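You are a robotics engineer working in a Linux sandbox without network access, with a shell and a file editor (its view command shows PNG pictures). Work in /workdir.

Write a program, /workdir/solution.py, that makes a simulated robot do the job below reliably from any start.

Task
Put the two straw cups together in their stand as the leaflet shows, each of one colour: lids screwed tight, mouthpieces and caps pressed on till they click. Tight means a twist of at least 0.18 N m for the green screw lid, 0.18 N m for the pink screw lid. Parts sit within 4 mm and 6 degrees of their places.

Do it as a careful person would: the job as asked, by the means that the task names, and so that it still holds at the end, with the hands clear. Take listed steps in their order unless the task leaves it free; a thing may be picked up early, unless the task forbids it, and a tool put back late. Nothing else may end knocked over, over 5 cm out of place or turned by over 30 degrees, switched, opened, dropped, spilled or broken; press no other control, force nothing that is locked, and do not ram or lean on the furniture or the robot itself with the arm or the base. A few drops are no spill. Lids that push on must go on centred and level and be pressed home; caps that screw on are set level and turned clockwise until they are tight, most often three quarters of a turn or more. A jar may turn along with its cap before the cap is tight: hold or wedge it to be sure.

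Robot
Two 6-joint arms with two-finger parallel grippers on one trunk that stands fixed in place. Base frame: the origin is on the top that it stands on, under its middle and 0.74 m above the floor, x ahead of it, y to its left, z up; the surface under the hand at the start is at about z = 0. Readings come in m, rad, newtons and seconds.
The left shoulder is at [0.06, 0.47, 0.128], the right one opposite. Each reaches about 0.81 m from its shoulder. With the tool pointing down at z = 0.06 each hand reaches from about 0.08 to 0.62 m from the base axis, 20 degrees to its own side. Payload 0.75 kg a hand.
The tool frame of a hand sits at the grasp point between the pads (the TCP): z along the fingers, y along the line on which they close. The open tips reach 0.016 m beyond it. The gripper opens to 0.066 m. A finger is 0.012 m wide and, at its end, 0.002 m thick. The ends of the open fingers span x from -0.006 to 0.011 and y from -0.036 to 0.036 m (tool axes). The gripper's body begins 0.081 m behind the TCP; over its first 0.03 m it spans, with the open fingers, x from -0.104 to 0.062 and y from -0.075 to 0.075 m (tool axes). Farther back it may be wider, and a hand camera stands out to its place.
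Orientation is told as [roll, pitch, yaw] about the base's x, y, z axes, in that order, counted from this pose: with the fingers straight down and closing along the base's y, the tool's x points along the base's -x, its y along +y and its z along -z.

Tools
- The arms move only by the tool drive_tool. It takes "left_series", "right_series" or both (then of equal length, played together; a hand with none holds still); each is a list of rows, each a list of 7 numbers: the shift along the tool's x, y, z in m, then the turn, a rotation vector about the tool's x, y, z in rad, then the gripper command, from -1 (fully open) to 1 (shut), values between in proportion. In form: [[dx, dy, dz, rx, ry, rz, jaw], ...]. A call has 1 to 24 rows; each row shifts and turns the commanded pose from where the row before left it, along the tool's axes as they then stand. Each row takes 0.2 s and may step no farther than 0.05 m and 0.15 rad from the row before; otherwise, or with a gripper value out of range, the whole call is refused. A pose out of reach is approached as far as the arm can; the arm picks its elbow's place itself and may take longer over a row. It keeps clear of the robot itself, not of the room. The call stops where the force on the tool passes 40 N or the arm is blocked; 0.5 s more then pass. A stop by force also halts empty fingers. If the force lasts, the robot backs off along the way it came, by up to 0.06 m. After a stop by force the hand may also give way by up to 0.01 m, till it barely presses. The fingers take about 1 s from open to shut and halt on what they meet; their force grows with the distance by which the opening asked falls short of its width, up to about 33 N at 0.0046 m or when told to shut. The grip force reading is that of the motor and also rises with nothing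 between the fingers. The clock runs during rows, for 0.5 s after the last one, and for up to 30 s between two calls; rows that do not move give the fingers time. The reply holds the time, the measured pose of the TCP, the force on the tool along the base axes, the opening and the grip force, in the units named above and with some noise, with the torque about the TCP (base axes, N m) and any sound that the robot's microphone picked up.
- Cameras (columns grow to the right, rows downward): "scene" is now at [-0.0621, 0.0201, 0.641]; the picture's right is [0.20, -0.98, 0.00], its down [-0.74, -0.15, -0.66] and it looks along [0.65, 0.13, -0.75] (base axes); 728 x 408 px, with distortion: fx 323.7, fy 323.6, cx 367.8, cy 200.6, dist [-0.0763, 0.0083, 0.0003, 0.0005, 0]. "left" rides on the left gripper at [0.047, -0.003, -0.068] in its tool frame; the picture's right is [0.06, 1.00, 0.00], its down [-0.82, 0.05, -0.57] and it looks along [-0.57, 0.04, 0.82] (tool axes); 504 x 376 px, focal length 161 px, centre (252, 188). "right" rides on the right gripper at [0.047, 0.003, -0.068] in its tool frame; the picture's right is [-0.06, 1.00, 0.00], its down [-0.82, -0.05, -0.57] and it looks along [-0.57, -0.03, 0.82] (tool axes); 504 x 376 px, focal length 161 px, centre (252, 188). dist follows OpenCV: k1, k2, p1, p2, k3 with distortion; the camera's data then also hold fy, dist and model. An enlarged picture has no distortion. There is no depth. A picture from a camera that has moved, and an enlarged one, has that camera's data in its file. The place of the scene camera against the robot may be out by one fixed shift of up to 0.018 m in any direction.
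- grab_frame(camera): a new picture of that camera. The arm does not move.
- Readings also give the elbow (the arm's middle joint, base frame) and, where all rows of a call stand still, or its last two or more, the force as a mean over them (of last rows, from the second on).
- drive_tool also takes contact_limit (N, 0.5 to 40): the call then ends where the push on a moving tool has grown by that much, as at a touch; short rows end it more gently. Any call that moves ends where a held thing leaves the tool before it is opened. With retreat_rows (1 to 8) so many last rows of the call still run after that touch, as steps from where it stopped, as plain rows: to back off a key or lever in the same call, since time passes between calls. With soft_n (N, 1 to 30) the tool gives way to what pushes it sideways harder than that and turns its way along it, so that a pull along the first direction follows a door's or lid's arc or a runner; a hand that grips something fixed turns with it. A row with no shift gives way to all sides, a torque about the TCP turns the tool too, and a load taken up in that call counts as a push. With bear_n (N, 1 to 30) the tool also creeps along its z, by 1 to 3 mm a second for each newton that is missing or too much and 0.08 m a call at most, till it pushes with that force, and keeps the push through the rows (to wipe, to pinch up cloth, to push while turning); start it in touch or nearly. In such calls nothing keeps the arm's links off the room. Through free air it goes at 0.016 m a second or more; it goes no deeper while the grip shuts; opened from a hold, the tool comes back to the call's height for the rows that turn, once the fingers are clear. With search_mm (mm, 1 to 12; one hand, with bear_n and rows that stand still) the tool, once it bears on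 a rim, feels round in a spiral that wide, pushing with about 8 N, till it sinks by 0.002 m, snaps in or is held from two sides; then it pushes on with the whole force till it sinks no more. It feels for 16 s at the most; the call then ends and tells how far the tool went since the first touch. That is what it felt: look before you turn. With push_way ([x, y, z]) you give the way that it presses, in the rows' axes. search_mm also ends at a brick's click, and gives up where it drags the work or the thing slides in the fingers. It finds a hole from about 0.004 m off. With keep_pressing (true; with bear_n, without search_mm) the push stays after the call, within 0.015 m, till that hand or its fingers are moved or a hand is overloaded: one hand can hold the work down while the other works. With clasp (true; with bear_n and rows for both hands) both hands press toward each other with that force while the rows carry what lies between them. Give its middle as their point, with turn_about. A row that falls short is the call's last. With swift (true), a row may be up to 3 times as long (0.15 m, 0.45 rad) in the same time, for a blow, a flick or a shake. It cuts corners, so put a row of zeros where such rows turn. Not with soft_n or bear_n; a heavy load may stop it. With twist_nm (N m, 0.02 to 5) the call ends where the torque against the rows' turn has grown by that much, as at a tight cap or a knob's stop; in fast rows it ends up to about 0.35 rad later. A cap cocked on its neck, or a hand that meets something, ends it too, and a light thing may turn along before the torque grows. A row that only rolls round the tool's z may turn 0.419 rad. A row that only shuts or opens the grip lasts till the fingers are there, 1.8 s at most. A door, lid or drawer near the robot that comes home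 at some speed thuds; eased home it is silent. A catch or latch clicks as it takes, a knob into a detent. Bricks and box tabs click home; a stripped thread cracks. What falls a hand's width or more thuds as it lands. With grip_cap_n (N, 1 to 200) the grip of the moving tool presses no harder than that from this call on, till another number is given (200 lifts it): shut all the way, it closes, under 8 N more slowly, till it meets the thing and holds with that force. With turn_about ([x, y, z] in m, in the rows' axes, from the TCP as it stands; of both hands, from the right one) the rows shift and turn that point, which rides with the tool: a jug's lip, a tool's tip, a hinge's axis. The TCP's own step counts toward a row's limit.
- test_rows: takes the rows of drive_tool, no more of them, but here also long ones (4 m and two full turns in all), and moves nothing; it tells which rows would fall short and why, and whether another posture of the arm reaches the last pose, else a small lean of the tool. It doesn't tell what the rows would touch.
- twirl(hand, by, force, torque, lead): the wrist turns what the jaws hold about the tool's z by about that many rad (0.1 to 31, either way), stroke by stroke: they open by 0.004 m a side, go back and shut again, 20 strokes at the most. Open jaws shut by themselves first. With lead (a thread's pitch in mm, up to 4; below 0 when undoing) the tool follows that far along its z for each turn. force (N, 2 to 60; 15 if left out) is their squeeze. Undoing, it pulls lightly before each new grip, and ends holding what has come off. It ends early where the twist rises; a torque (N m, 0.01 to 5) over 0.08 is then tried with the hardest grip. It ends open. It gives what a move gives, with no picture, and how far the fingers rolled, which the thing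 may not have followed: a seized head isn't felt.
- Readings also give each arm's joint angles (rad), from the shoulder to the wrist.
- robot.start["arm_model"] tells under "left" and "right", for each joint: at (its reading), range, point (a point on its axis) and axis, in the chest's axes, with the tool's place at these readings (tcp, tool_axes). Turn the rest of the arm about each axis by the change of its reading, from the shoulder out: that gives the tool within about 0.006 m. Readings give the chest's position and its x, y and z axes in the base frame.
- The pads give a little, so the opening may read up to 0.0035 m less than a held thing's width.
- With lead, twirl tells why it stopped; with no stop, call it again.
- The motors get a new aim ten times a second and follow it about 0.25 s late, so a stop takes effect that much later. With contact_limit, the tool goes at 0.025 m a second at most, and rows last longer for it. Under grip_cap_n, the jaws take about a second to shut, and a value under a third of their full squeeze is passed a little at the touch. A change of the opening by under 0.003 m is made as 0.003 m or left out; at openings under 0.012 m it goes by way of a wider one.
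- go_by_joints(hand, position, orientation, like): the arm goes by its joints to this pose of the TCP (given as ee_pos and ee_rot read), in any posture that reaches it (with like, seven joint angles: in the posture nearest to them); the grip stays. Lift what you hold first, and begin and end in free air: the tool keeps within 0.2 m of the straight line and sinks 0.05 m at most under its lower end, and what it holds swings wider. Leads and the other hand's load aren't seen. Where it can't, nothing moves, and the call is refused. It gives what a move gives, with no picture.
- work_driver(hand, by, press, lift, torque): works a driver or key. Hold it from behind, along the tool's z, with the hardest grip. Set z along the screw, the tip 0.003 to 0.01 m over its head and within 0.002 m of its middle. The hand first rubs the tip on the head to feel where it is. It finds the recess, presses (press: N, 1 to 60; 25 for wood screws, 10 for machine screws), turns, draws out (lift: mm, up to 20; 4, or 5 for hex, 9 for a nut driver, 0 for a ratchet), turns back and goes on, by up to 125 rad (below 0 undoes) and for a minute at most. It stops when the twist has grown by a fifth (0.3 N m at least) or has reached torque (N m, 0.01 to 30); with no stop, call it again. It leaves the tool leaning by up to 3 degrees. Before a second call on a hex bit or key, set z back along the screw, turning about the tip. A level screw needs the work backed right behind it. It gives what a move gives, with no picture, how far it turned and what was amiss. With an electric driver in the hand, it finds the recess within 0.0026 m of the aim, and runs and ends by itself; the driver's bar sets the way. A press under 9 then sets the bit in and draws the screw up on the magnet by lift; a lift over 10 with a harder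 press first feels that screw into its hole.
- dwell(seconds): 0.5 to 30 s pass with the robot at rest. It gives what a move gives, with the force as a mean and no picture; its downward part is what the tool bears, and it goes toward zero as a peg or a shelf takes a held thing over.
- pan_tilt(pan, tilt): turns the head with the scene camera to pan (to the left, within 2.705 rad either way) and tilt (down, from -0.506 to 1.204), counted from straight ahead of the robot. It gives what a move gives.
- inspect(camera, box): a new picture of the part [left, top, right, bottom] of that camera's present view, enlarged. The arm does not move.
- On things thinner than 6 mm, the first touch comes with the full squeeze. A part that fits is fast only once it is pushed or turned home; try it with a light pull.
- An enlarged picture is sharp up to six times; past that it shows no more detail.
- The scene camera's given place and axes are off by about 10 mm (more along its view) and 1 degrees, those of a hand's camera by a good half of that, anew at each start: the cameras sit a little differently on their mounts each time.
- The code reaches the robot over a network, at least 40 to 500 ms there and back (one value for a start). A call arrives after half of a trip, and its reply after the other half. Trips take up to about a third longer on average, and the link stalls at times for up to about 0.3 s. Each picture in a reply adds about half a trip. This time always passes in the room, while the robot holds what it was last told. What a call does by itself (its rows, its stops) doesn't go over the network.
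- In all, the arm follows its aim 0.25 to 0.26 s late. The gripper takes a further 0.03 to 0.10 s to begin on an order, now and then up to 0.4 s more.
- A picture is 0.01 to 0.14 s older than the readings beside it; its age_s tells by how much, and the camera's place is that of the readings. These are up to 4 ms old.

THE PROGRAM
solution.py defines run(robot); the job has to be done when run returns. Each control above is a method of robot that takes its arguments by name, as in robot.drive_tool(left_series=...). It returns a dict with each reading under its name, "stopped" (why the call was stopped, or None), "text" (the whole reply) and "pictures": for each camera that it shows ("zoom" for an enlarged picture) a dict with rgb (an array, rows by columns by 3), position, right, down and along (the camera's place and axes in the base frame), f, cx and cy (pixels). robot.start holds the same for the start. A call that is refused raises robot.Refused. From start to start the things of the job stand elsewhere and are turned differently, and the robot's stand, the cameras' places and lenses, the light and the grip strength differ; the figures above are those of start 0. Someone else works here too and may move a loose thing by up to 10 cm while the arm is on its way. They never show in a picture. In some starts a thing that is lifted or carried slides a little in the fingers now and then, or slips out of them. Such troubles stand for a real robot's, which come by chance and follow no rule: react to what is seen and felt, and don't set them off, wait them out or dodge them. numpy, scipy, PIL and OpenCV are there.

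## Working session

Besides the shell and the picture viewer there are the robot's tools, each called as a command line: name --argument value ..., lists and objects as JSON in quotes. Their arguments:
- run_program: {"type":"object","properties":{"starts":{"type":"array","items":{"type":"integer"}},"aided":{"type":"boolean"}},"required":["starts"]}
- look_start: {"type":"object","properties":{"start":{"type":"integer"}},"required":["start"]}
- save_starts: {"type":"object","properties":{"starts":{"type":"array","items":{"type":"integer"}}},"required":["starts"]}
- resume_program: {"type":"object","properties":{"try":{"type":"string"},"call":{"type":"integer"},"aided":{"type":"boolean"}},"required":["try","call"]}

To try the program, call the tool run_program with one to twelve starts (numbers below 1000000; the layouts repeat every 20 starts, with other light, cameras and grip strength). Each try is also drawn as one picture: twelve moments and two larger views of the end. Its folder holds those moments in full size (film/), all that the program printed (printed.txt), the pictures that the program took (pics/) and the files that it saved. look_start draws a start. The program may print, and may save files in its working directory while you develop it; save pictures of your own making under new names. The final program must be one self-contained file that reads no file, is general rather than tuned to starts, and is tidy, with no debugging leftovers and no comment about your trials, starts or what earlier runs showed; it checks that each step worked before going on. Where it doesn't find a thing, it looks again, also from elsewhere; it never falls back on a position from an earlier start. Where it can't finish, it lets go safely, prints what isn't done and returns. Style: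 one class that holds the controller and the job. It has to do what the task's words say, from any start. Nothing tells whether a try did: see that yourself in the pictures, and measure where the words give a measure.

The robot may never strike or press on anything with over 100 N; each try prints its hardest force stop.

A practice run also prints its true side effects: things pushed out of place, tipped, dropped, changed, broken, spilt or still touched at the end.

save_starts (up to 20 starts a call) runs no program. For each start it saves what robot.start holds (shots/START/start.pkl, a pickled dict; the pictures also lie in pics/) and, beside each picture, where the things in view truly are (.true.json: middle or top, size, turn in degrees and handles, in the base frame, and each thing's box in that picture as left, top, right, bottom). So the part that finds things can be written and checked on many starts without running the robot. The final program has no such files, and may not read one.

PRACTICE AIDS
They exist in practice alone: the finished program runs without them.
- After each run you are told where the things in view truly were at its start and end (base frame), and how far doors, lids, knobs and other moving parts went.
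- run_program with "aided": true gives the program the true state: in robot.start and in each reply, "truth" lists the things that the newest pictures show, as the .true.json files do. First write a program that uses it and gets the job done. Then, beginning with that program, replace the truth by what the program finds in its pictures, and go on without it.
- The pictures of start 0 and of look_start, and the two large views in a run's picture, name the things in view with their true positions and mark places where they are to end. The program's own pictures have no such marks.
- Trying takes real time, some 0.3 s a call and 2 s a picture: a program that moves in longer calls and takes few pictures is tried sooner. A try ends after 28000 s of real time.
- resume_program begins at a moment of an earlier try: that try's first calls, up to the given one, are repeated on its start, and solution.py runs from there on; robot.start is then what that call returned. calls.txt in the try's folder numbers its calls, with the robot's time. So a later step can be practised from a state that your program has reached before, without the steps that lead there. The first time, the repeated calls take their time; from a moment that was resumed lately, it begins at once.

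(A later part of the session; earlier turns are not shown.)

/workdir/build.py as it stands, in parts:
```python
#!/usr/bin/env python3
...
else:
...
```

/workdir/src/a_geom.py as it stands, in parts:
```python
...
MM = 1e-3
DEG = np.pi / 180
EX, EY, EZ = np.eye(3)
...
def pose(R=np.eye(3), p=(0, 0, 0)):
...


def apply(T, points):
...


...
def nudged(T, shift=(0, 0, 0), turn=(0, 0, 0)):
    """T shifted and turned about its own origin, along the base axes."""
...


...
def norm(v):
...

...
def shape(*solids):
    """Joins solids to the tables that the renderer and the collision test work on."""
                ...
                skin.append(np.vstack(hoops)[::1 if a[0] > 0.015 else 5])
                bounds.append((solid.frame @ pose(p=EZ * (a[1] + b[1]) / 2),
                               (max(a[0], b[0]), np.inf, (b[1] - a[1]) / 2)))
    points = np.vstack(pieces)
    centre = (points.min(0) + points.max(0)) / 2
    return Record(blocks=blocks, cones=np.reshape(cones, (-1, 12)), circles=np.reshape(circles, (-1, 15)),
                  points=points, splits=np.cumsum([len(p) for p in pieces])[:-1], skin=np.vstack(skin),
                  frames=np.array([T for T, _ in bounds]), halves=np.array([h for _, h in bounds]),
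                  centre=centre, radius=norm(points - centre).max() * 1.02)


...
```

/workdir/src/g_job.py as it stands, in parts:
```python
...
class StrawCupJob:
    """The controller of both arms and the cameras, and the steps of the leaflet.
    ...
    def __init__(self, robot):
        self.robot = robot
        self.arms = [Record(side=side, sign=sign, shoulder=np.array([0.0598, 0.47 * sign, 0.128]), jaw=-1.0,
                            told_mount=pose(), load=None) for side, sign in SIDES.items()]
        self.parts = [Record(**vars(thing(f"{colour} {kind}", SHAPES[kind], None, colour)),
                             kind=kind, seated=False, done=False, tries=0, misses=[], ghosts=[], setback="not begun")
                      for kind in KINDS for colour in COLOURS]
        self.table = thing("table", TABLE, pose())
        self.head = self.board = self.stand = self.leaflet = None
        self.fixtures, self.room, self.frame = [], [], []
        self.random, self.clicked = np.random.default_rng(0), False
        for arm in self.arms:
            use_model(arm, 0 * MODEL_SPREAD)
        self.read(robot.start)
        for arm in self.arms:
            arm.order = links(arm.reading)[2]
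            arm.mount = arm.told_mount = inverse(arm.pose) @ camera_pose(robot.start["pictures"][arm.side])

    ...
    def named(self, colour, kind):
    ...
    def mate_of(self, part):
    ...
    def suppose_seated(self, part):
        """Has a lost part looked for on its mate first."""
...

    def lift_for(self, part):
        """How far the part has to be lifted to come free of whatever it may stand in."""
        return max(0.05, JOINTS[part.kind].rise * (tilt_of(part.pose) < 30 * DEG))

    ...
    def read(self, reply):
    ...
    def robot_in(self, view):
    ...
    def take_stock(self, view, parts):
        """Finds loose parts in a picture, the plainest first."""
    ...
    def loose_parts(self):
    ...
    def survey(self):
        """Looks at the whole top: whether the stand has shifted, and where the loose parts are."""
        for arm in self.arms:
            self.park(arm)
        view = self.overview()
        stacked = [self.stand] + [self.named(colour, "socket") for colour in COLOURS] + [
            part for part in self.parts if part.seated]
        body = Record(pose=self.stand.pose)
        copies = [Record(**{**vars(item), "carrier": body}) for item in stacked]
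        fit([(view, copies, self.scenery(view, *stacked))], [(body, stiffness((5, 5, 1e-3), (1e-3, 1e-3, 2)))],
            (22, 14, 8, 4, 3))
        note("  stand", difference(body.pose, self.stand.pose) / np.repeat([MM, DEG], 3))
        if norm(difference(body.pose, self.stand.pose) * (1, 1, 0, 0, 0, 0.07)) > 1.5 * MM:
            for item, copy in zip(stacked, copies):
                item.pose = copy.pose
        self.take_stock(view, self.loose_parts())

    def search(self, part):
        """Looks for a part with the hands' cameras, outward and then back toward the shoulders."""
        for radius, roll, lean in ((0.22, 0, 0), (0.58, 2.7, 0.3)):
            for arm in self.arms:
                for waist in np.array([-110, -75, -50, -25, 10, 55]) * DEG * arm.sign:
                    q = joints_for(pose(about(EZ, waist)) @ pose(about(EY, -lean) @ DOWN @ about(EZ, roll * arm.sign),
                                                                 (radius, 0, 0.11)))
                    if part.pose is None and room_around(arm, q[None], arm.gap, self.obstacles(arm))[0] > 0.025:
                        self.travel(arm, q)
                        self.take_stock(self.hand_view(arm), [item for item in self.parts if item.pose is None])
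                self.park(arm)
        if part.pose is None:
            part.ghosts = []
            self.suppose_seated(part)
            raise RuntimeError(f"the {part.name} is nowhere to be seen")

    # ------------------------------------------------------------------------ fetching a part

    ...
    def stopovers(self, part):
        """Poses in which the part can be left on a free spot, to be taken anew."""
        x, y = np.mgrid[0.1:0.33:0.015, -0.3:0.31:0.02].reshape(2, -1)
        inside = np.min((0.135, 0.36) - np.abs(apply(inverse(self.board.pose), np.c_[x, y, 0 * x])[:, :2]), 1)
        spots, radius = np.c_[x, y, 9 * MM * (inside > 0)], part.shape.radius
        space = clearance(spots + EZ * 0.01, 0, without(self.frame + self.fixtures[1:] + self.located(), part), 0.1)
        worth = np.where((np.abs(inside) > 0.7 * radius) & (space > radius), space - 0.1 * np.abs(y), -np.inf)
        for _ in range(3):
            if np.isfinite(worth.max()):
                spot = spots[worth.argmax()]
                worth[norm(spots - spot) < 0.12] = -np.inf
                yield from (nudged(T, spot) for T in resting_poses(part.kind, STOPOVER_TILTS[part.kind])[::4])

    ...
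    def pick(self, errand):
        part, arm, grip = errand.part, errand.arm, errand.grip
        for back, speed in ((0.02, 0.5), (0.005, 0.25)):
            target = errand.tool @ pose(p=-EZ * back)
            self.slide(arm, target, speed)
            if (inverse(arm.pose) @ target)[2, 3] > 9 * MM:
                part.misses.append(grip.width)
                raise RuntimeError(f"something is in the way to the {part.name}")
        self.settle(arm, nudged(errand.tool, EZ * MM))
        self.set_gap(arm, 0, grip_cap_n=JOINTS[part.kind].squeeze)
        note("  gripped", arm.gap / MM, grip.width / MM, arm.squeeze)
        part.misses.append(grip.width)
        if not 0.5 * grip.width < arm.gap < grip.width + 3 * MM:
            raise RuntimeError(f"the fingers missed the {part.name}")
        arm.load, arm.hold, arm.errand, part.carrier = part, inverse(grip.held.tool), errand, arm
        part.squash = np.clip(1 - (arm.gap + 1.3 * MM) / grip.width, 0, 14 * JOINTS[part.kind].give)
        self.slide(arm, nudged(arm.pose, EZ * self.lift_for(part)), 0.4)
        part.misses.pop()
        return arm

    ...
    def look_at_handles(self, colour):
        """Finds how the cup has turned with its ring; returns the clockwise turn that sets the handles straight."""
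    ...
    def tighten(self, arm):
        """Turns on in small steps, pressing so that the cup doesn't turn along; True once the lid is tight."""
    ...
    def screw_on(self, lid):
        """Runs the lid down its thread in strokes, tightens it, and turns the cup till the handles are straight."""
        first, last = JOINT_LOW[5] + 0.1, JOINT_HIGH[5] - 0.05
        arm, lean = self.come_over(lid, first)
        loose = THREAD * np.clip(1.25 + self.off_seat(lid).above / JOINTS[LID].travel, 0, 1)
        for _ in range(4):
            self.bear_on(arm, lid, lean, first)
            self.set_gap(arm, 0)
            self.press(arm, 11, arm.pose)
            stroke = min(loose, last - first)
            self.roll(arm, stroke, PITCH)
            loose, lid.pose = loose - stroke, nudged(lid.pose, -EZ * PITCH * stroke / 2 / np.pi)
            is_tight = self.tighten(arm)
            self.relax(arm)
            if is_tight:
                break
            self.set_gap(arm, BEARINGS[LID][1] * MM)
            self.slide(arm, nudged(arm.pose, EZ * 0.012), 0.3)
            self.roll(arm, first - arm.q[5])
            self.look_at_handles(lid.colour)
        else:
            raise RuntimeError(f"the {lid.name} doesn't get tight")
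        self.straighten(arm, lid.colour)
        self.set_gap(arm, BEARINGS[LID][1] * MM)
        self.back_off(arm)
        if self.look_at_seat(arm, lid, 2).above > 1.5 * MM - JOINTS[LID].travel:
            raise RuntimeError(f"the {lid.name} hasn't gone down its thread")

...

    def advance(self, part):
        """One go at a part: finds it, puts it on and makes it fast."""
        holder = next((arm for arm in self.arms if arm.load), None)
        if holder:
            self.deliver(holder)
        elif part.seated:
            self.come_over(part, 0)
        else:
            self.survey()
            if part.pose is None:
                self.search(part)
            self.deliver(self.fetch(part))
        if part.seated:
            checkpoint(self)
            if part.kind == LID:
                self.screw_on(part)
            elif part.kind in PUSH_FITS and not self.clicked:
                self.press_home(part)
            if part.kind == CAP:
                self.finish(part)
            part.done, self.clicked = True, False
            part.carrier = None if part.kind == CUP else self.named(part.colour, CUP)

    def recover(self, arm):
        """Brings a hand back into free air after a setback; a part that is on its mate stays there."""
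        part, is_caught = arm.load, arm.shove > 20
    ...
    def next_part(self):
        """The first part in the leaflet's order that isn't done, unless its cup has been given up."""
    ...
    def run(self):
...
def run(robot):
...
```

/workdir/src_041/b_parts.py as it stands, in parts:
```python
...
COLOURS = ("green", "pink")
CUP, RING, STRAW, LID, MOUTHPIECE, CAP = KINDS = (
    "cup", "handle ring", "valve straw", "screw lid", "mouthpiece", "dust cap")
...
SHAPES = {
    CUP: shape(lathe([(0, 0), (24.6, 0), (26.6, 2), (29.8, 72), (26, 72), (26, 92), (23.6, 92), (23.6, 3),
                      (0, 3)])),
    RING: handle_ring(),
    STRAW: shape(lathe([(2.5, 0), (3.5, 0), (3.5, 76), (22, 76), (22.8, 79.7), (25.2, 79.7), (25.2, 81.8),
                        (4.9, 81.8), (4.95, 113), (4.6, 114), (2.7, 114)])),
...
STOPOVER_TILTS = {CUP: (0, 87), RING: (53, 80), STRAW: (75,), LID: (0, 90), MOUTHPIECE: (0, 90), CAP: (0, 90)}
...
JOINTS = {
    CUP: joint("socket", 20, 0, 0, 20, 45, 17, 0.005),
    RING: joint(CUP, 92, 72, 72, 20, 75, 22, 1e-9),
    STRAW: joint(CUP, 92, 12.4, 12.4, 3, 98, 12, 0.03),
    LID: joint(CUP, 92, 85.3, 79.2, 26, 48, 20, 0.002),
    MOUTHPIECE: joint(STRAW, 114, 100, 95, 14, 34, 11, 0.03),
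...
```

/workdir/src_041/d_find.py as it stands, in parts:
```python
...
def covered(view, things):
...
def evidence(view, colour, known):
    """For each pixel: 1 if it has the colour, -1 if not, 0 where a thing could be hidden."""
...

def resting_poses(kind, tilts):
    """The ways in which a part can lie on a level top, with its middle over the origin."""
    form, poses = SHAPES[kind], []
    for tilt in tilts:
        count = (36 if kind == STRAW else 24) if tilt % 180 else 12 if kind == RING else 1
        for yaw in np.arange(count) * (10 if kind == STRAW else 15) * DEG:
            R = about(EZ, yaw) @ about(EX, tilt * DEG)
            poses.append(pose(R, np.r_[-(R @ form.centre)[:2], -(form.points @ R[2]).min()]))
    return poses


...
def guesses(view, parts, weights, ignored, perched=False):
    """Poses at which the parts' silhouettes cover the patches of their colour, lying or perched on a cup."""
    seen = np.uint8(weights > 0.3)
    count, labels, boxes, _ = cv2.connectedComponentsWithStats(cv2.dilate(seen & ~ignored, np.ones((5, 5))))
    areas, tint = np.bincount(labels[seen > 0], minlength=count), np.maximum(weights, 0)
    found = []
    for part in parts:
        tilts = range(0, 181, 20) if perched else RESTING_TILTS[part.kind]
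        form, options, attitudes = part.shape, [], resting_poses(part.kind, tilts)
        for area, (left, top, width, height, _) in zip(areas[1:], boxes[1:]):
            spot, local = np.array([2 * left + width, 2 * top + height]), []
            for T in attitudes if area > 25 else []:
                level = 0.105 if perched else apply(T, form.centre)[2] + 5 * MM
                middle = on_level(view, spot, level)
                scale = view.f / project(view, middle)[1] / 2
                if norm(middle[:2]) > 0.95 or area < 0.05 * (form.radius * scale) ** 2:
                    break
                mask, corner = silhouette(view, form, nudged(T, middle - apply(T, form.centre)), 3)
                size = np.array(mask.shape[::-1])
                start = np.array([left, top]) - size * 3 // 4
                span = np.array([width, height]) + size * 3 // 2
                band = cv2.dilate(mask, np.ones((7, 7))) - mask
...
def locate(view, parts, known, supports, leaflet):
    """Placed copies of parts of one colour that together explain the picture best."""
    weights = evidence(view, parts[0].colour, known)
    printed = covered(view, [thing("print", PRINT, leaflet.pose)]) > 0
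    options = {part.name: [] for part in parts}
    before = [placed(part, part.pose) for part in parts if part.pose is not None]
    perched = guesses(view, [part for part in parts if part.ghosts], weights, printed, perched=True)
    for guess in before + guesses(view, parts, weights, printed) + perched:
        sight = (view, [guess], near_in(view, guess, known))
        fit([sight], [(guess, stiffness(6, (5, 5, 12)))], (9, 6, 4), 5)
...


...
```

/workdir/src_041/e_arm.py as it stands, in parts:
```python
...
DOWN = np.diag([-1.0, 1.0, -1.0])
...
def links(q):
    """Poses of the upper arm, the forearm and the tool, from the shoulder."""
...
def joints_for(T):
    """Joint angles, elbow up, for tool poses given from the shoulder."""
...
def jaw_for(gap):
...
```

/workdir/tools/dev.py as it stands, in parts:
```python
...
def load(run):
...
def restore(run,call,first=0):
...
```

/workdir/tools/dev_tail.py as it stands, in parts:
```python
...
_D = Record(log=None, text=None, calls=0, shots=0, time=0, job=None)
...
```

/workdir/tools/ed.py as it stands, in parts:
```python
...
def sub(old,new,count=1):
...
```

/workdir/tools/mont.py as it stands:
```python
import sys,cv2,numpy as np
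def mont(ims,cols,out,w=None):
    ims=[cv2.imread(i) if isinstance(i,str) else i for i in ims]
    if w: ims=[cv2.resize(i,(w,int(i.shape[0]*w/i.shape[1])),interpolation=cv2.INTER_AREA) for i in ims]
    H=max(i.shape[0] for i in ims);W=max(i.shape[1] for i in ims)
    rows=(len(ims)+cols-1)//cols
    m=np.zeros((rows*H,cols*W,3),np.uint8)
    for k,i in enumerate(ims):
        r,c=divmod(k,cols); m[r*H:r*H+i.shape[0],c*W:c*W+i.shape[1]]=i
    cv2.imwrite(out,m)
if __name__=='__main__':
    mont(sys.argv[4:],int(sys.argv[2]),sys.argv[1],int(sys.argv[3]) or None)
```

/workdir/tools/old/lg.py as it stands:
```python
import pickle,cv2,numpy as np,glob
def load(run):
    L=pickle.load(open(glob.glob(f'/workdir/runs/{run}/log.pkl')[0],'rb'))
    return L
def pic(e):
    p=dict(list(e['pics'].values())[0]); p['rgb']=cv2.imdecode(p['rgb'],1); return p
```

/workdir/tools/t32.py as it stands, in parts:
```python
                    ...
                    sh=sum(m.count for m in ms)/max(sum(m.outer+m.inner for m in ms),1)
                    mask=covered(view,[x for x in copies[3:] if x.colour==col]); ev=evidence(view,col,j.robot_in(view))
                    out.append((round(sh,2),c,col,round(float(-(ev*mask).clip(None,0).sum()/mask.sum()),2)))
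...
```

View /tmp/a.jpg

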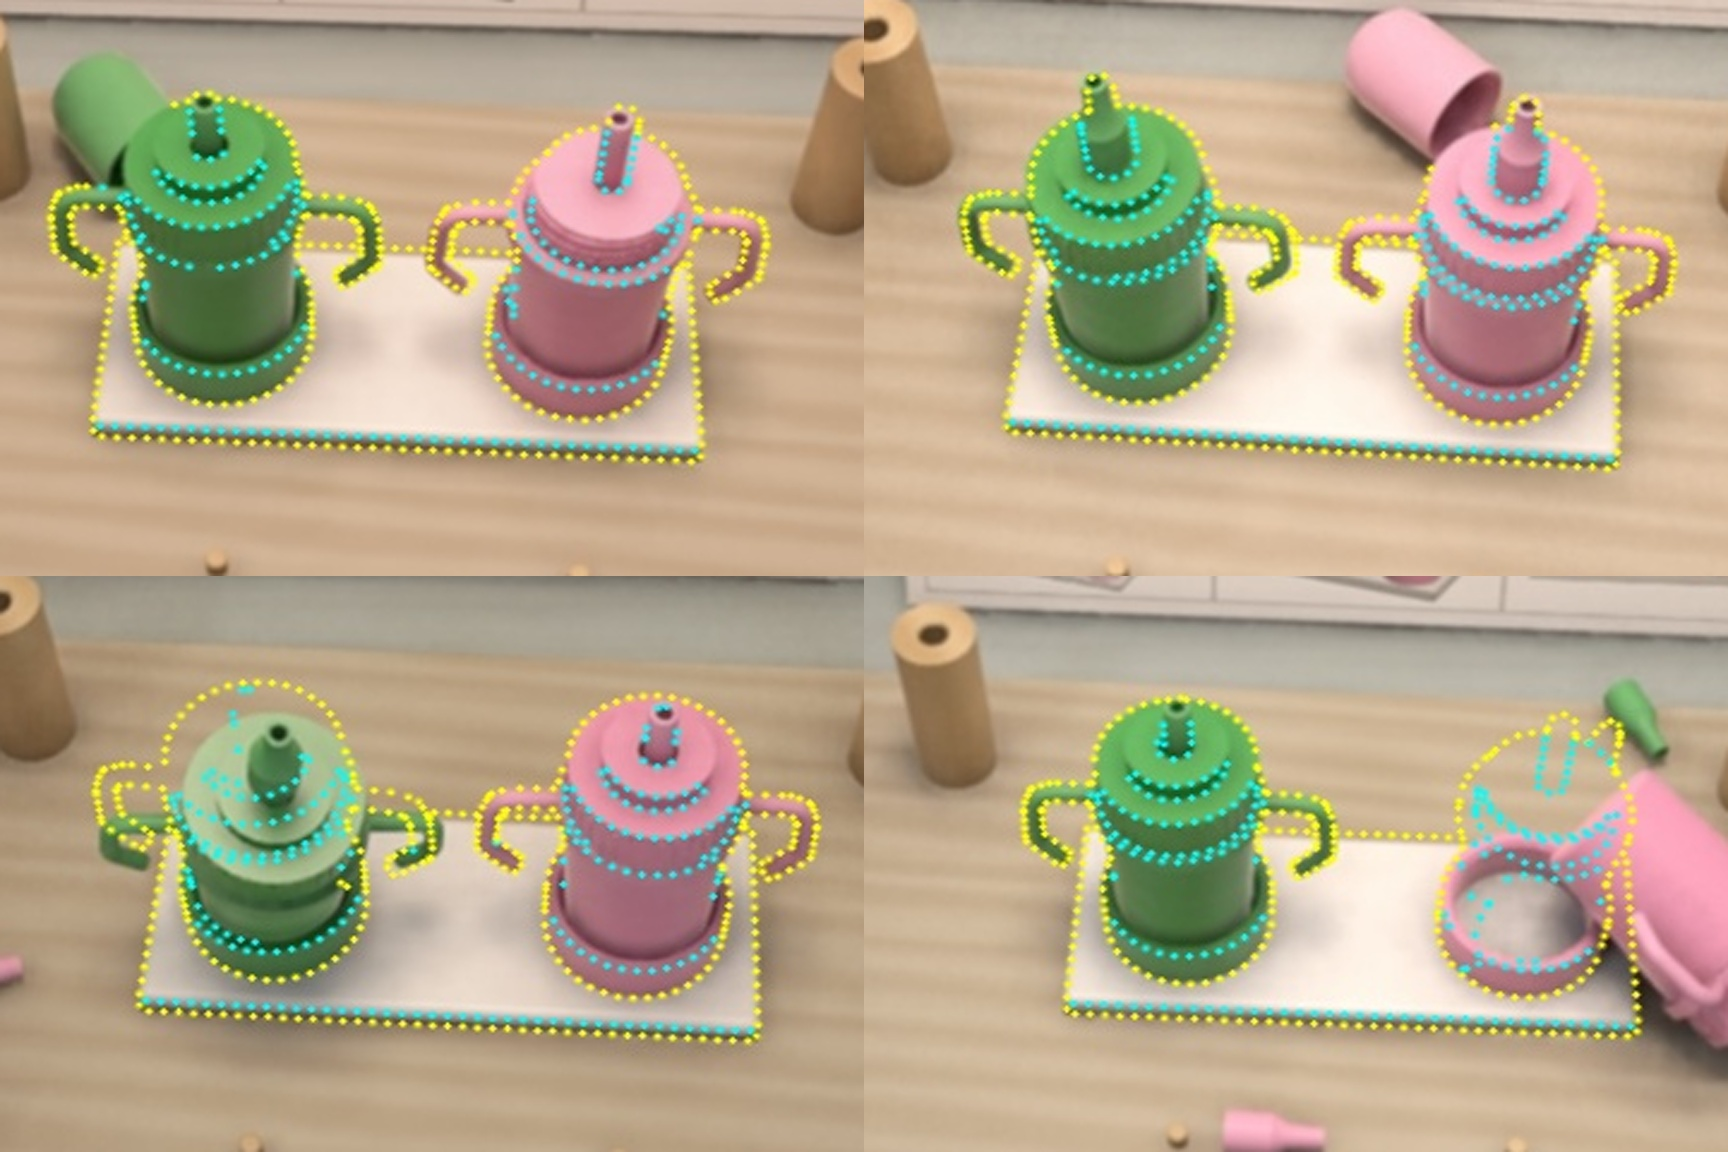

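```bash
cd /workdir; rm -rf src_043; cp -r src src_043; cd tools; python3 ed.py lathe thing; cat > /tmp/e.py <<'E'
from ed import *
sub('''                  centre=centre, radius=norm(points - centre).max() * 1.02)''',
'''                  centre=centre, radius=norm(points - centre).max() * 1.02, core=solids[0])''')
sub('''                level = 0.105 if perched else apply(T, form.centre)[2] + 5 * MM
''','''                level = perch if perched else apply(T, form.centre)[2] + 5 * MM
''')
sub('''        form, options, attitudes = part.shape, [], resting_poses(part.kind, tilts)
''','''        perch = 0.08 if part.kind in (CUP, RING) else 0.105
        form, options, attitudes = part.shape, [], resting_poses(part, tilts)
''')
sub('''def resting_poses(kind, tilts):''','''def resting_poses(part, tilts):''')
sub('''    form, poses = SHAPES[kind], []
''','''    form, kind, poses = part.shape, part.kind, []
''')
sub('resting_poses(part.kind, STOPOVER_TILTS','resting_poses(part, STOPOVER_TILTS')
sub('lying or perched on a cup."""','lying or perched on the work."""')
sub('[part for part in parts if part.ghosts], weights','[part for part in parts if part.ghosts or part.upset], weights')
sub('''                             kind=kind, seated=False, done=False, tries=0, misses=[], ghosts=[], setback="not begun")''',
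'''                             kind=kind, seated=False, done=False, upset=False,
                             tries=0, misses=[], ghosts=[], setback="not begun")''')
sub('''                item.pose = copy.pose
        self.take_stock(view, self.loose_parts())
''','''                item.pose = copy.pose
        for colour in COLOURS:
            self.check_standing(view, self.named(colour, CUP))
        self.take_stock(view, self.loose_parts())

    def check_standing(self, view, cup):
        """Has a cup set up anew if it no longer stands in its socket; a closed one counts as one piece."""
        stack = [part for part in self.parts if part.colour == cup.colour]
        place = covered(view, [part for part in stack if part.done]) > 0.5
        if -evidence(view, cup.colour, self.robot_in(view))[place].clip(None, 0).sum() <= 0.09 * place.sum():
            return
        riders = self.restack(cup) if self.named(cup.colour, LID).carrier is cup else []
        cup.shape = shape(*(Record(profile=part.shape.core.profile, frame=inverse(cup.pose) @ part.pose)
                            for part in [cup] + riders))
        for part in stack:
            if part.seated:
                part.pose, part.carrier, part.setback = None, part.carrier if riders else None, "the cup was upset"
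                part.seated, part.done, part.upset = False, False, True
        raise RuntimeError(f"the {cup.name} has been upset")
''')
sub('''        """Looks at the whole top: whether the stand has shifted, and where the loose parts are."""''',
'''        """Looks at the whole top: whether the stand and the cups have moved, and where the loose parts are."""''')
sub('''    def lift_for(self, part):''','''    def restack(self, cup):
        """Supposes the parts that are fast on a cup to be at their places, and returns them."""
        riders = [part for part in self.parts if part.carrier is cup]
        for part in riders:
            self.suppose_seated(part)
            part.pose = nudged(part.pose, -EZ * JOINTS[part.kind].travel)
        return riders

    def lift_for(self, part):''')
sub('''        if not 0.5 * grip.width < arm.gap < grip.width + 3 * MM:''',
'''        if not 0.5 * grip.width < arm.gap < grip.width + (9 if part.upset else 3) * MM:''')
sub('''            is_tight = self.tighten(arm)
''','''            lid.carrier = self.mate_of(lid)
            is_tight = self.tighten(arm)
''')
sub('''            if part.kind == LID:
                self.screw_on(part)
''','''            if part.kind == CUP:
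                self.take_up_riders(part)
            elif part.kind == LID:
                self.screw_on(part)
''')
sub('''            part.carrier = None if part.kind == CUP else self.named(part.colour, CUP)
''','''            part.carrier = None if part.kind == CUP else self.named(part.colour, CUP)
        if not self.next_part():
            self.survey()
''')
sub('''    def advance(self, part):''','''    def take_up_riders(self, cup):
        """Counts the parts of a closed cup that was set up anew as done, but for the uppermost."""
        cup.shape, riders = SHAPES[CUP], self.restack(cup)
        for part in riders[:-1]:
            part.done = True
        if riders:
            self.look_at_handles(cup.colour)

    def advance(self, part):''')
E
PYTHONPATH=. python3 /tmp/e.py; ls ../runs/043_start307/state* ../runs/036_start204/state* ../runs/031_start102/state* | xargs -n1 basename | tr '\n' ' '; cat ../exp/e8.py; grep -n "checkpoint\|TROUBLE" ../runs/031_start102/notes.txt | sed -n 14,30p | cut -c1-100
```

```text
def lathe(profile, frame=None):
    """A solid of revolution; the profile lists (radius, height) in mm, anticlockwise."""
    return Record(profile=np.array(profile, float) * MM, frame=pose() if frame is None else frame)

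def thing(name, form, T, colour=None, carrier=None):
    return Record(name=name, shape=form, pose=T, colour=colour, carrier=carrier, squash=0)

state1036.pkl state1059.pkl state1098.pkl state1133.pkl state1153.pkl state120.pkl state1202.pkl state188.pkl state242.pkl state292.pkl state311.pkl state314.pkl state358.pkl state402.pkl state452.pkl state49.pkl state580.pkl state631.pkl state67.pkl state773.pkl state832.pkl state927.pkl state966.pkl state989.pkl state104.pkl state162.pkl state219.pkl state275.pkl state317.pkl state359.pkl state415.pkl state476.pkl state51.pkl state532.pkl state626.pkl state634.pkl state642.pkl state655.pkl state670.pkl state685.pkl state701.pkl state717.pkl state745.pkl state766.pkl state782.pkl state798.pkl state864.pkl state888.pkl state932.pkl state106.pkl state161.pkl state211.pkl state261.pkl state304.pkl state349.pkl state416.pkl state484.pkl state52.pkl state544.pkl state607.pkl state659.pkl state680.pkl state737.pkl state769.pkl state812.pkl state844.pkl state894.pkl def _experiment(job):
    first=job.next_part()
    StrawCupJob.next_part=lambda self: None if first.done or first.tries>7 else first
    job.run()
278:[314 o67] TROUBLE the green valve straw isn't where it should be
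279:[314 o67] checkpoint 498.40
322:[358 o81] checkpoint 561.50
323:[358 o81] checkpoint 561.50
367:[402 o95] checkpoint 622.60
368:[402 o95] checkpoint 622.60
418:[452 o109] checkpoint 685.80
523:[580 o127] checkpoint 864.60
574:[631 o141] checkpoint 929.20
692:[773 o159] checkpoint 1125.00
747:[829 o173] TROUBLE the green mouthpiece doesn't sit right
749:[832 o173] checkpoint 1211.60
848:[926 o201] TROUBLE the green mouthpiece doesn't go on
850:[927 o201] checkpoint 1328.40
893:[966 o212] checkpoint 1370.20
894:[966 o212] checkpoint 1370.20
915:[989 o216] TROUBLE the pink mouthpiece has slipped out
```

```bash
cd /workdir; cat > exp/e9.py <<'E'
def _experiment(job):
    job.read(job.robot._robot.start)
    for arm in job.arms:
        arm.order = nudged(links(arm.reading)[2], -EZ * 4 * MM); arm.jaw = jaw_for(arm.gap)
    first=job.next_part(); nxt=StrawCupJob.next_part
    StrawCupJob.next_part=lambda self: None if first.done or sum(p.tries for p in self.parts)>20 else nxt(self)
    job.run()
E
grep -n "checkpoint\|plan" runs/043_start307/notes.txt | sed -n 12,20p | cut -c1-80
cat > tools/t33.py <<'E'
from dev import *
import dev
_D.text=sys.stdout; os.chdir('/tmp')
def pic(n):
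    d=json.load(open(f'/workdir/runs/042_start307/pics/{n:03d}_zoom.json')); d['rgb']=cv2.imread(f'/workdir/runs/042_start307/pics/{n:03d}_zoom.png')[...,::-1]; return d
for first in (399,447,456):
    j=restore('043_start307',304); L=j.robot.L; j.read(L[305][2]); j.park=lambda arm:None
    for a in j.arms: a.q=joints_for(pose(DOWN,(0.22,0,0.16))); a.pose=a.stand@links(a.q)[2]
    for k in range(2):
        it=iter(range(first,first+4)); j.enlarged=lambda c,b: pic(next(it)); t=time.time()
        try: j.survey()
        except RuntimeError as e: print(e)
        print(time.time()-t)
E
cat runs/042_start307/pics/399_zoom.json | head -c 600; python3 tools/t33.py
```

```text
226:[261 o57] checkpoint 337.60
227:[261 o57] checkpoint 337.60
229:[266 o58] plan green valve straw right 0.10 0.00 0.05 0.05 tilt 20.16 20.00 
269:[304 o71] checkpoint 386.60
270:[304 o71] checkpoint 386.60
272:[309 o72] plan pink valve straw right 0.89 0.00 0.17 0.72 tilt 18.75 70.00  
313:[349 o85] checkpoint 441.40
314:[349 o85] checkpoint 441.40
316:[355 o86] plan green screw lid right 0.72 0.60 0.66 0.05 tilt 19.75 20.00  3
{"position": [-0.0726, 0.0045, 0.6269], "right": [0.052, -0.9986, 0.0], "down": [-0.8403, -0.0438, -0.5403], "along": [0.5396, 0.0281, -0.8415], "f": 668.6, "cx": 652.1, "cy": 261.2, "age_s": 0.078}Traceback (most recent call last):
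  File "/workdir/tools/t33.py", line 3, in <module>
    _D.text=sys.stdout; os.chdir('/tmp')
    ^^
NameError: name '_D' is not defined
```

```bash
cd /workdir; sed -i 's/^_D.text/dev._D.text/' tools/t33.py; python3 tools/t33.py; python3 tools/mont.py /tmp/a.jpg 2 950 /tmp/o00[123]_stock.jpg
```

```text
[0 o0]   stand [-0.92  0.52  0.   -0.    0.   -0.27]
the pink cup has been upset
0.3462698459625244
[0 o0]   stand [-0.88  0.78  0.   -0.    0.   -0.33]
[0 o0] found pink valve straw [ 483.21 -227.79   24.55] 67.88 True 0.97 0.00 1.00
[0 o0] found pink cup [ 349.63 -149.07   88.6 ] 44.26 False 0.63 0.01 0.51
9.38285756111145
[0 o1]   stand [-0.84  0.07  0.   -0.    0.   -0.18]
the green cup has been upset
0.24931025505065918
[0 o1]   stand [-1.03 -0.23 -0.    0.   -0.    0.03]
the pink cup has been upset
0.21512746810913086
[0 o1]   stand [-0.86  0.07  0.   -0.    0.   -0.19]
the green cup has been upset
0.24666333198547363
[0 o1]   stand [-1.05 -0.22 -0.   -0.   -0.    0.03]
the pink cup has been upset
0.2221381664276123
```

View /tmp/a.jpg

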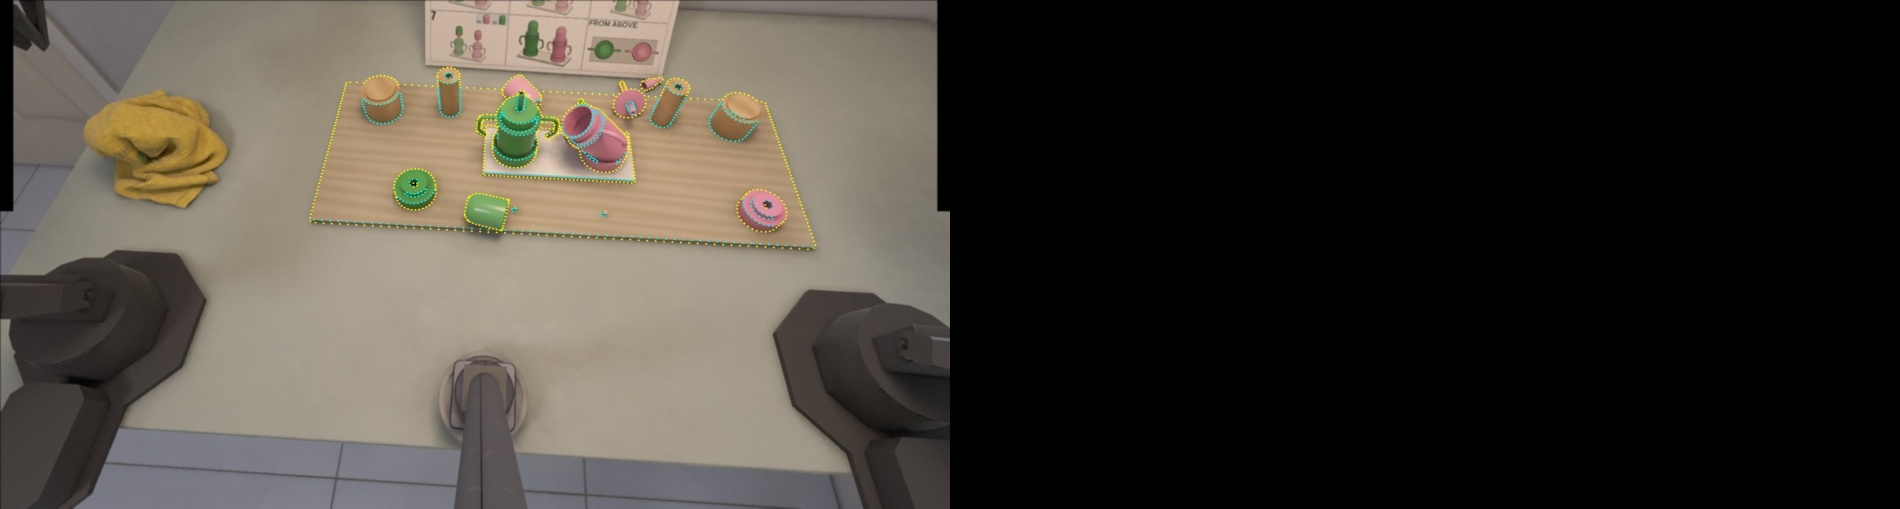

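```bash
cd /workdir; P=runs/042_start307/pics; python3 tools/mont.py /tmp/a.jpg 2 728 $P/447_zoom.png $P/449_zoom.png
```

```text
(no output)
```

View /tmp/a.jpg

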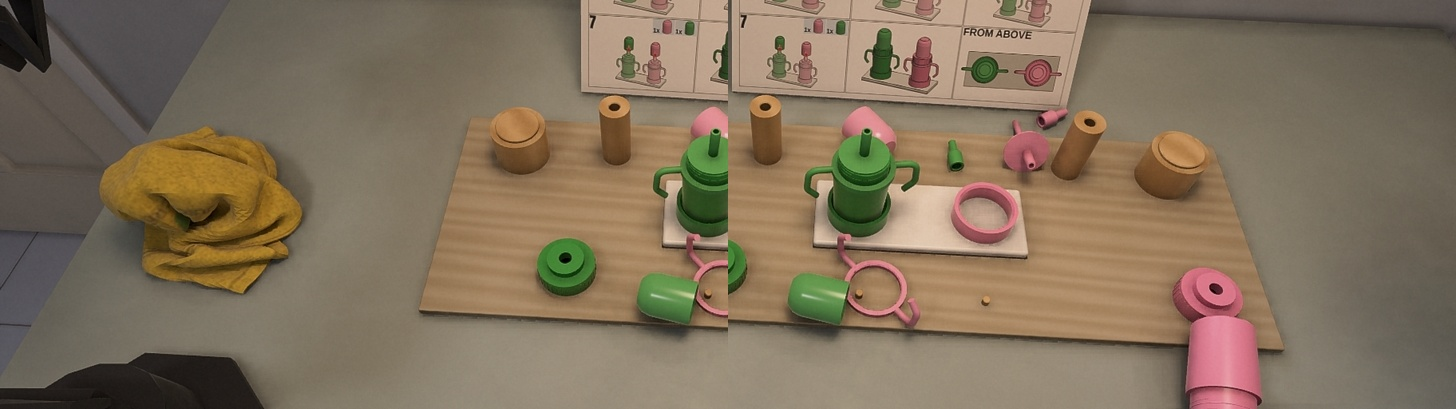

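```bash
cd /workdir/tools; cat > /tmp/e.py <<'E'
from ed import *
sub('''[part for part in stack if part.done]) > 0.5''','''[part for part in stack if part.done and part.kind != RING]) > 0.5''')
sub('''        if not self.next_part():
            self.survey()
''','''        if not self.next_part():
            self.last_look()

    def last_look(self):
        """Takes a finished cup up again if it has since been upset or turned."""
        self.survey()
        for cap in (self.named(colour, CAP) for colour in COLOURS):
            if cap.done and abs(self.look_at_handles(cap.colour)) > 4 * DEG:
                cap.done, cap.setback = False, "the handles are askew"
''')
E
PYTHONPATH=. python3 /tmp/e.py
sed -i "s/mask=covered(view,\[x for x in copies\[3:\] if x.colour==col\])/mask=covered(view,[x for x in copies[3:] if x.colour==col and x.kind!=RING])>.5/; s/,2)))$/,3)))/" t32.py; python3 t32.py '036_*' '039_*' '031_start102' '043*' | awk '{print $1,$NF}' | tr '\n' ' '; rm /tmp/o0*; python3 t33.py
```

```text
031_start102 0.171 036_start200 0.019 036_start201 0.005 036_start202 0.011 036_start203 0.014 036_start204 0.596 036_start205 0.014 036_start206 0.011 036_start207 0.007 036_start208 0.015 036_start209 0.01 039_start210 0.01 039_start211 0.022 039_start212 0.006 039_start213 0.012 039_start214 0.004 039_start215 0.008 039_start216 0.004 039_start217 0.005 039_start218 0.015 039_start219 0.014 043_start307 0.017 043_start327 0.005 043_start347 0.01 [0 o0]   stand [-0.92  0.52  0.   -0.    0.   -0.27]
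the pink cup has been upset
0.28939127922058105
[0 o0]   stand [-0.88  0.78  0.   -0.    0.   -0.33]
[0 o0] found pink valve straw [ 483.21 -227.79   24.55] 67.88 True 0.97 0.00 1.00
[0 o0] found pink cup [ 349.63 -149.07   88.6 ] 44.26 False 0.63 0.01 0.51
10.607980728149414
[0 o1]   stand [-0.84  0.07  0.   -0.    0.   -0.18]
the pink cup has been upset
0.27484798431396484
[0 o1]   stand [-0.8   0.13  0.   -0.    0.   -0.18]
[0 o1] found pink cup [ 192.62 -382.23   32.91] 93.31 True 1.00 0.00 1.00
[0 o1] found pink handle ring [276.15 -59.28  32.24] 179.19 True 0.85 0.01 0.94
[0 o1] found pink valve straw [ 474.63 -233.3    24.71] 67.74 True 0.97 0.00 1.00
[0 o1] found pink screw lid [ 280.13 -398.6    22.65] 0.33 True 0.85 0.00 0.97
5.660136699676514
[0 o2]   stand [-0.86  0.07  0.   -0.    0.   -0.19]
the pink cup has been upset
0.2991502285003662
[0 o2]   stand [-0.82  0.13  0.   -0.    0.   -0.19]
[0 o2] found pink cup [ 189.66 -374.79   33.04] 93.02 True 0.94 0.00 0.98
[0 o2] found pink handle ring [276.12 -59.28  32.29] 179.18 True 0.85 0.01 0.94
[0 o2] found pink valve straw [ 474.42 -233.19   24.95] 67.75 True 0.97 0.00 1.00
5.1435065269470215
```

```bash
cd /workdir; ./build.py resume=043_start307:304 exp=exp/e9.py
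```

```text
2117 lines
```

resume_program --try "042_start307" --call 359 --aided true

```text
start 307: the program ran to its end; ended at 1066 s after 329 calls; force stops 0; side effects: none; picture: runs/044_start307/film.png
truly, at the start (base frame, m): green cup middle [0.461, 0.121, 0.055], turned -112.0 degrees; green handle ring middle [0.403, 0.243, 0.033], turned -16.0 degrees; green valve straw middle [0.186, 0.091, 0.057], turned 85.0 degrees; pink cup middle [0.227, -0.291, 0.055], turned -124.0 degrees; pink handle ring middle [0.438, -0.385, 0.039], turned -90.0 degrees; pink valve straw middle [0.464, -0.207, 0.025], turned -107.0 degrees; green screw lid middle [0.28, 0.113, 0.023], turned -124.0 degrees; green mouthpiece middle [0.452, -0.144, 0.017], turned 95.0 degrees; green dust cap middle [0.246, 0.007, 0.031], turned 167.0 degrees; pink screw lid middle [0.275, -0.39, 0.023], turned -90.0 degrees; pink mouthpiece middle [0.53, -0.273, 0.008], turned -150.0 degrees; pink dust cap middle [0.477, -0.066, 0.031], turned 132.0 degrees; white cup stand middle [0.36, -0.1, 0.024], turned -90.0 degrees; straw cup board middle [0.36, -0.1, 0.044], turned -90.0 degrees; straw cup leaflet middle [0.642, -0.082, 0.133], turned -91.0 degrees
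truly, at the end (base frame, m): green cup middle [0.359, -0.032, 0.065], turned -104.0 degrees; green handle ring middle [0.359, -0.031, 0.074], turned -90.0 degrees; green valve straw middle [0.36, -0.031, 0.088], turned 55.0 degrees; pink cup middle [0.365, -0.148, 0.066], turned -165.0 degrees; pink handle ring middle [0.368, -0.139, 0.07], turned -166.0 degrees; pink valve straw middle [0.478, -0.218, 0.024], turned -121.0 degrees; green screw lid middle [0.359, -0.032, 0.111], turned 53.0 degrees; green mouthpiece middle [0.452, -0.144, 0.017], turned 95.0 degrees; green dust cap middle [0.243, 0.008, 0.031], turned 168.0 degrees; pink screw lid middle [0.275, -0.39, 0.023], turned -90.0 degrees; pink mouthpiece middle [0.53, -0.273, 0.008], turned -150.0 degrees; pink dust cap middle [0.46, -0.045, 0.031], turned 129.0 degrees; yellow t-shirt middle [0.335, 0.518, 0.032], its own corners (two of the hem, then the upper outer ends) [[0.34, 0.439, 0.001], [0.332, 0.511, 0.001], [0.434, 0.567, 0.001], [0.259, 0.463, 0.001]], the middle of its top edge [0.358, 0.602, 0.005], 21% lying open
Not done: the pink cup (the pink cup is gone).
Not done: the pink handle ring (the cup was upset).
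Not done: the pink valve straw (the pink cup has been upset).
Not done: the pink screw lid (not begun).
Not done: the green mouthpiece (the green mouthpiece isn't where it should be).
Not done: the pink mouthpiece (not begun).
Not done: the green dust cap (not begun).
Not done: the pink dust cap (not begun).
```

```bash
cd /workdir; grep -v checkpoint runs/044_start307/notes.txt | head -60 | cut -c1-170; grep -B8 -A3 "mouthpiece isn't" runs/044_start307/notes.txt | cut -c1-170; cd runs/044_start307; python3 ../../tools/mont.py /tmp/a.jpg 3 640 o002* o003* o005* o006* o008* o009*
```

```text
[308 o0]   stand [-0.9   0.56  0.   -0.    0.   -0.25]
[308 o0] TROUBLE the pink cup has been upset
[312 o0]   stand [-0.85  0.83  0.   -0.    0.   -0.33]
[312 o0] found pink valve straw [ 483.24 -227.83   24.46] 67.83 True 0.97 0.00 1.00
[312 o0] found pink cup [ 349.2  -149.02   89.04] 44.21 False 0.63 0.01 0.56
[312 o1] plan pink cup right 0.17 0.00 0.03 0.13 tilt 15.40 30.00  52.00 65.00 0
[315 o1]   WIDER pink cup 0.38 86 0.51 139
[315 o3]   measure [-1.23 -1.34 -0.31  0.31 -0.15 -0.13] pink cup 0.67 86 0.60 124  
[315 o3]   rival [ 365.05 -136.73   89.95] 158.38 -27.60 13.60
[315 o3] TROUBLE the pink cup is gone
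[320 o3]   stand [-0.87  0.77  0.   -0.    0.   -0.33]
[322 o4] found pink handle ring [ 551.76 -394.33   23.52] 180.00 False 0.62 -0.00 0.00
[324 o5] found pink cup [ 392.22 -210.58   75.45] 118.20 False 0.37 0.01 0.43
[325 o6] plan pink cup right 4.47 0.30 0.71 inf tilt 20.48 100.00 (STOPOVER [0.11 0.11 0.03] 87.00) 52.00 65.00 0
[328 o6]   WIDER pink cup 0.05 109 0.07 73
[328 o8]   measure [-0.14 -0.29 -0.29  0.1  -0.08 -0.23] pink cup 0.03 96 0.41 88  
[328 o8] TROUBLE the pink cup is gone
[333 o8]   stand [-0.86  0.78  0.   -0.    0.   -0.32]
[335 o9] found pink handle ring [ 469.38 -287.38   23.64] 56.45 False 0.72 -0.00 1.00
[341 o12] found pink cup [ 379.54 -187.17   75.8 ] 100.52 False 0.65 0.00 0.83
[342 o13] plan pink cup right 0.80 0.00 0.24 0.56 tilt 40.52 60.00  52.00 65.00 0
[345 o13]   WIDER pink cup 0.05 120 0.21 100
[345 o15]   measure [-0.09  0.07 -0.08 -0.11  0.07 -0.22] pink cup 0.50 109 0.49 61  
[345 o15]   rival [ 374.18 -163.47   79.09] 66.07 -63.70 -10.70
[345 o15] TROUBLE the pink cup is gone
[350 o15]   stand [-0.84  0.81  0.   -0.    0.   -0.32]
[352 o16] found pink cup [ 429.77 -251.99   49.34] 86.77 False 0.38 -0.00 0.00
[353 o17] plan pink cup right 1.14 0.00 0.40 0.74 tilt 19.40 70.00  52.00 65.00 0
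[356 o17]   WIDER pink cup 0.02 112 0.13 76
[356 o19]   measure [ 0.17 -0.69 -0.58 -0.02 -0.01 -0.35] pink cup 0.01 89 0.33 49  
[356 o19]   rival [ 384.44 -150.12   66.88] 89.61 -56.30 -57.50
[356 o19] TROUBLE the pink cup is gone
[361 o19]   stand [-0.86  0.78  0.   -0.    0.   -0.32]
[369 o23] found pink handle ring [ 407.66 -269.26   64.87] 159.95 False 0.82 -0.00 0.64
[380 o28] found pink cup [ 353.54 -169.89   80.08] 112.45 False 0.41 0.02 0.67
[381 o29] plan pink cup right 2.55 0.00 1.81 0.75 tilt 57.68 70.00  52.00 65.00 0
[385 o29]   WIDER pink cup 0.13 113 0.38 80
[385 o31]   measure [-0.09  0.   -0.56 -0.16  0.16 -0.29] pink cup 0.62 101 0.60 65  
[385 o31] TROUBLE the pink cup is gone
[391 o31]   stand [-0.9   0.76  0.   -0.    0.   -0.33]
[395 o33] found pink handle ring [ 375.63 -151.37   76.13] 41.02 False 0.58 0.00 0.78
[417 o44] TROUBLE the pink cup is nowhere to be seen
[420 o44]   WIDER pink cup 0.08 87 0.18 280
[420 o46]   measure [-2.51  0.04  0.39  0.06 -0.58 -0.22] pink cup 0.19 83 0.21 188  
[420 o46] TROUBLE the pink cup isn't where it should be
[425 o46]   stand [-0.14  0.81  0.   -0.    0.    0.01]
[425 o46] found pink cup [ 350.14 -148.67   88.78] 44.15 False 0.65 0.01 0.52
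[425 o47] plan pink cup right 0.62 0.00 0.13 0.49 tilt 17.67 60.00  52.00 65.00 0
[428 o47]   WIDER pink cup 0.29 112 0.54 175
[428 o49]   measure [-1.97 -1.86  0.47  0.33 -0.46  0.02] pink cup 0.51 112 0.46 162  
[428 o49]   rival [ 370.25 -136.25   87.38] 170.53 -47.70 -14.40
[428 o49] TROUBLE the pink cup is gone
[433 o49]   stand [-0.08  0.86  0.   -0.    0.   -0.02]
[435 o50] found pink handle ring [ 469.67 -286.05   22.78] 54.83 False 0.73 -0.00 1.00
[437 o51] found pink cup [ 417.01 -301.91   39.5 ] 93.58 False 0.35 0.04 0.56
[438 o52] plan pink cup right 1.30 0.30 0.63 0.66 tilt 23.58 70.00  52.00 65.00 0
[441 o52]   WIDER pink cup 0.00 114 0.14 90
[441 o54]   measure [-1.12 -0.99  0.5  -0.06 -0.31 -0.21] pink cup 0.00 73 0.25 65  
[441 o54]   rival [ 383.09 -203.5    78.45] 29.93 -71.00 -53.70
[441 o54] TROUBLE the pink cup is gone
[598 o88] checkpoint 999.80
[603 o88]   stand [-0.56 -0.13 -0.   -0.    0.   -0.21]
[605 o89] found pink cup [ 434.78 -243.72   47.21] 87.09 False 0.30 0.00 1.00
[626 o99] found pink handle ring [ 371.87 -177.99   69.28] 82.65 False 0.31 0.01 0.56
[629 o101] TROUBLE the green mouthpiece is nowhere to be seen
[629 o101] checkpoint 1055.90
[632 o101]   WIDER green mouthpiece 0.05 40 0.17 58
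[632 o103]   measure [-1.02 -0.14  0.86  0.03 -0.37  0.03] green mouthpiece 1.00 1 0.44 36  
[632 o103] TROUBLE the green mouthpiece isn't where it should be
[633 o103] cpu 135.22 sim 1066.30
```

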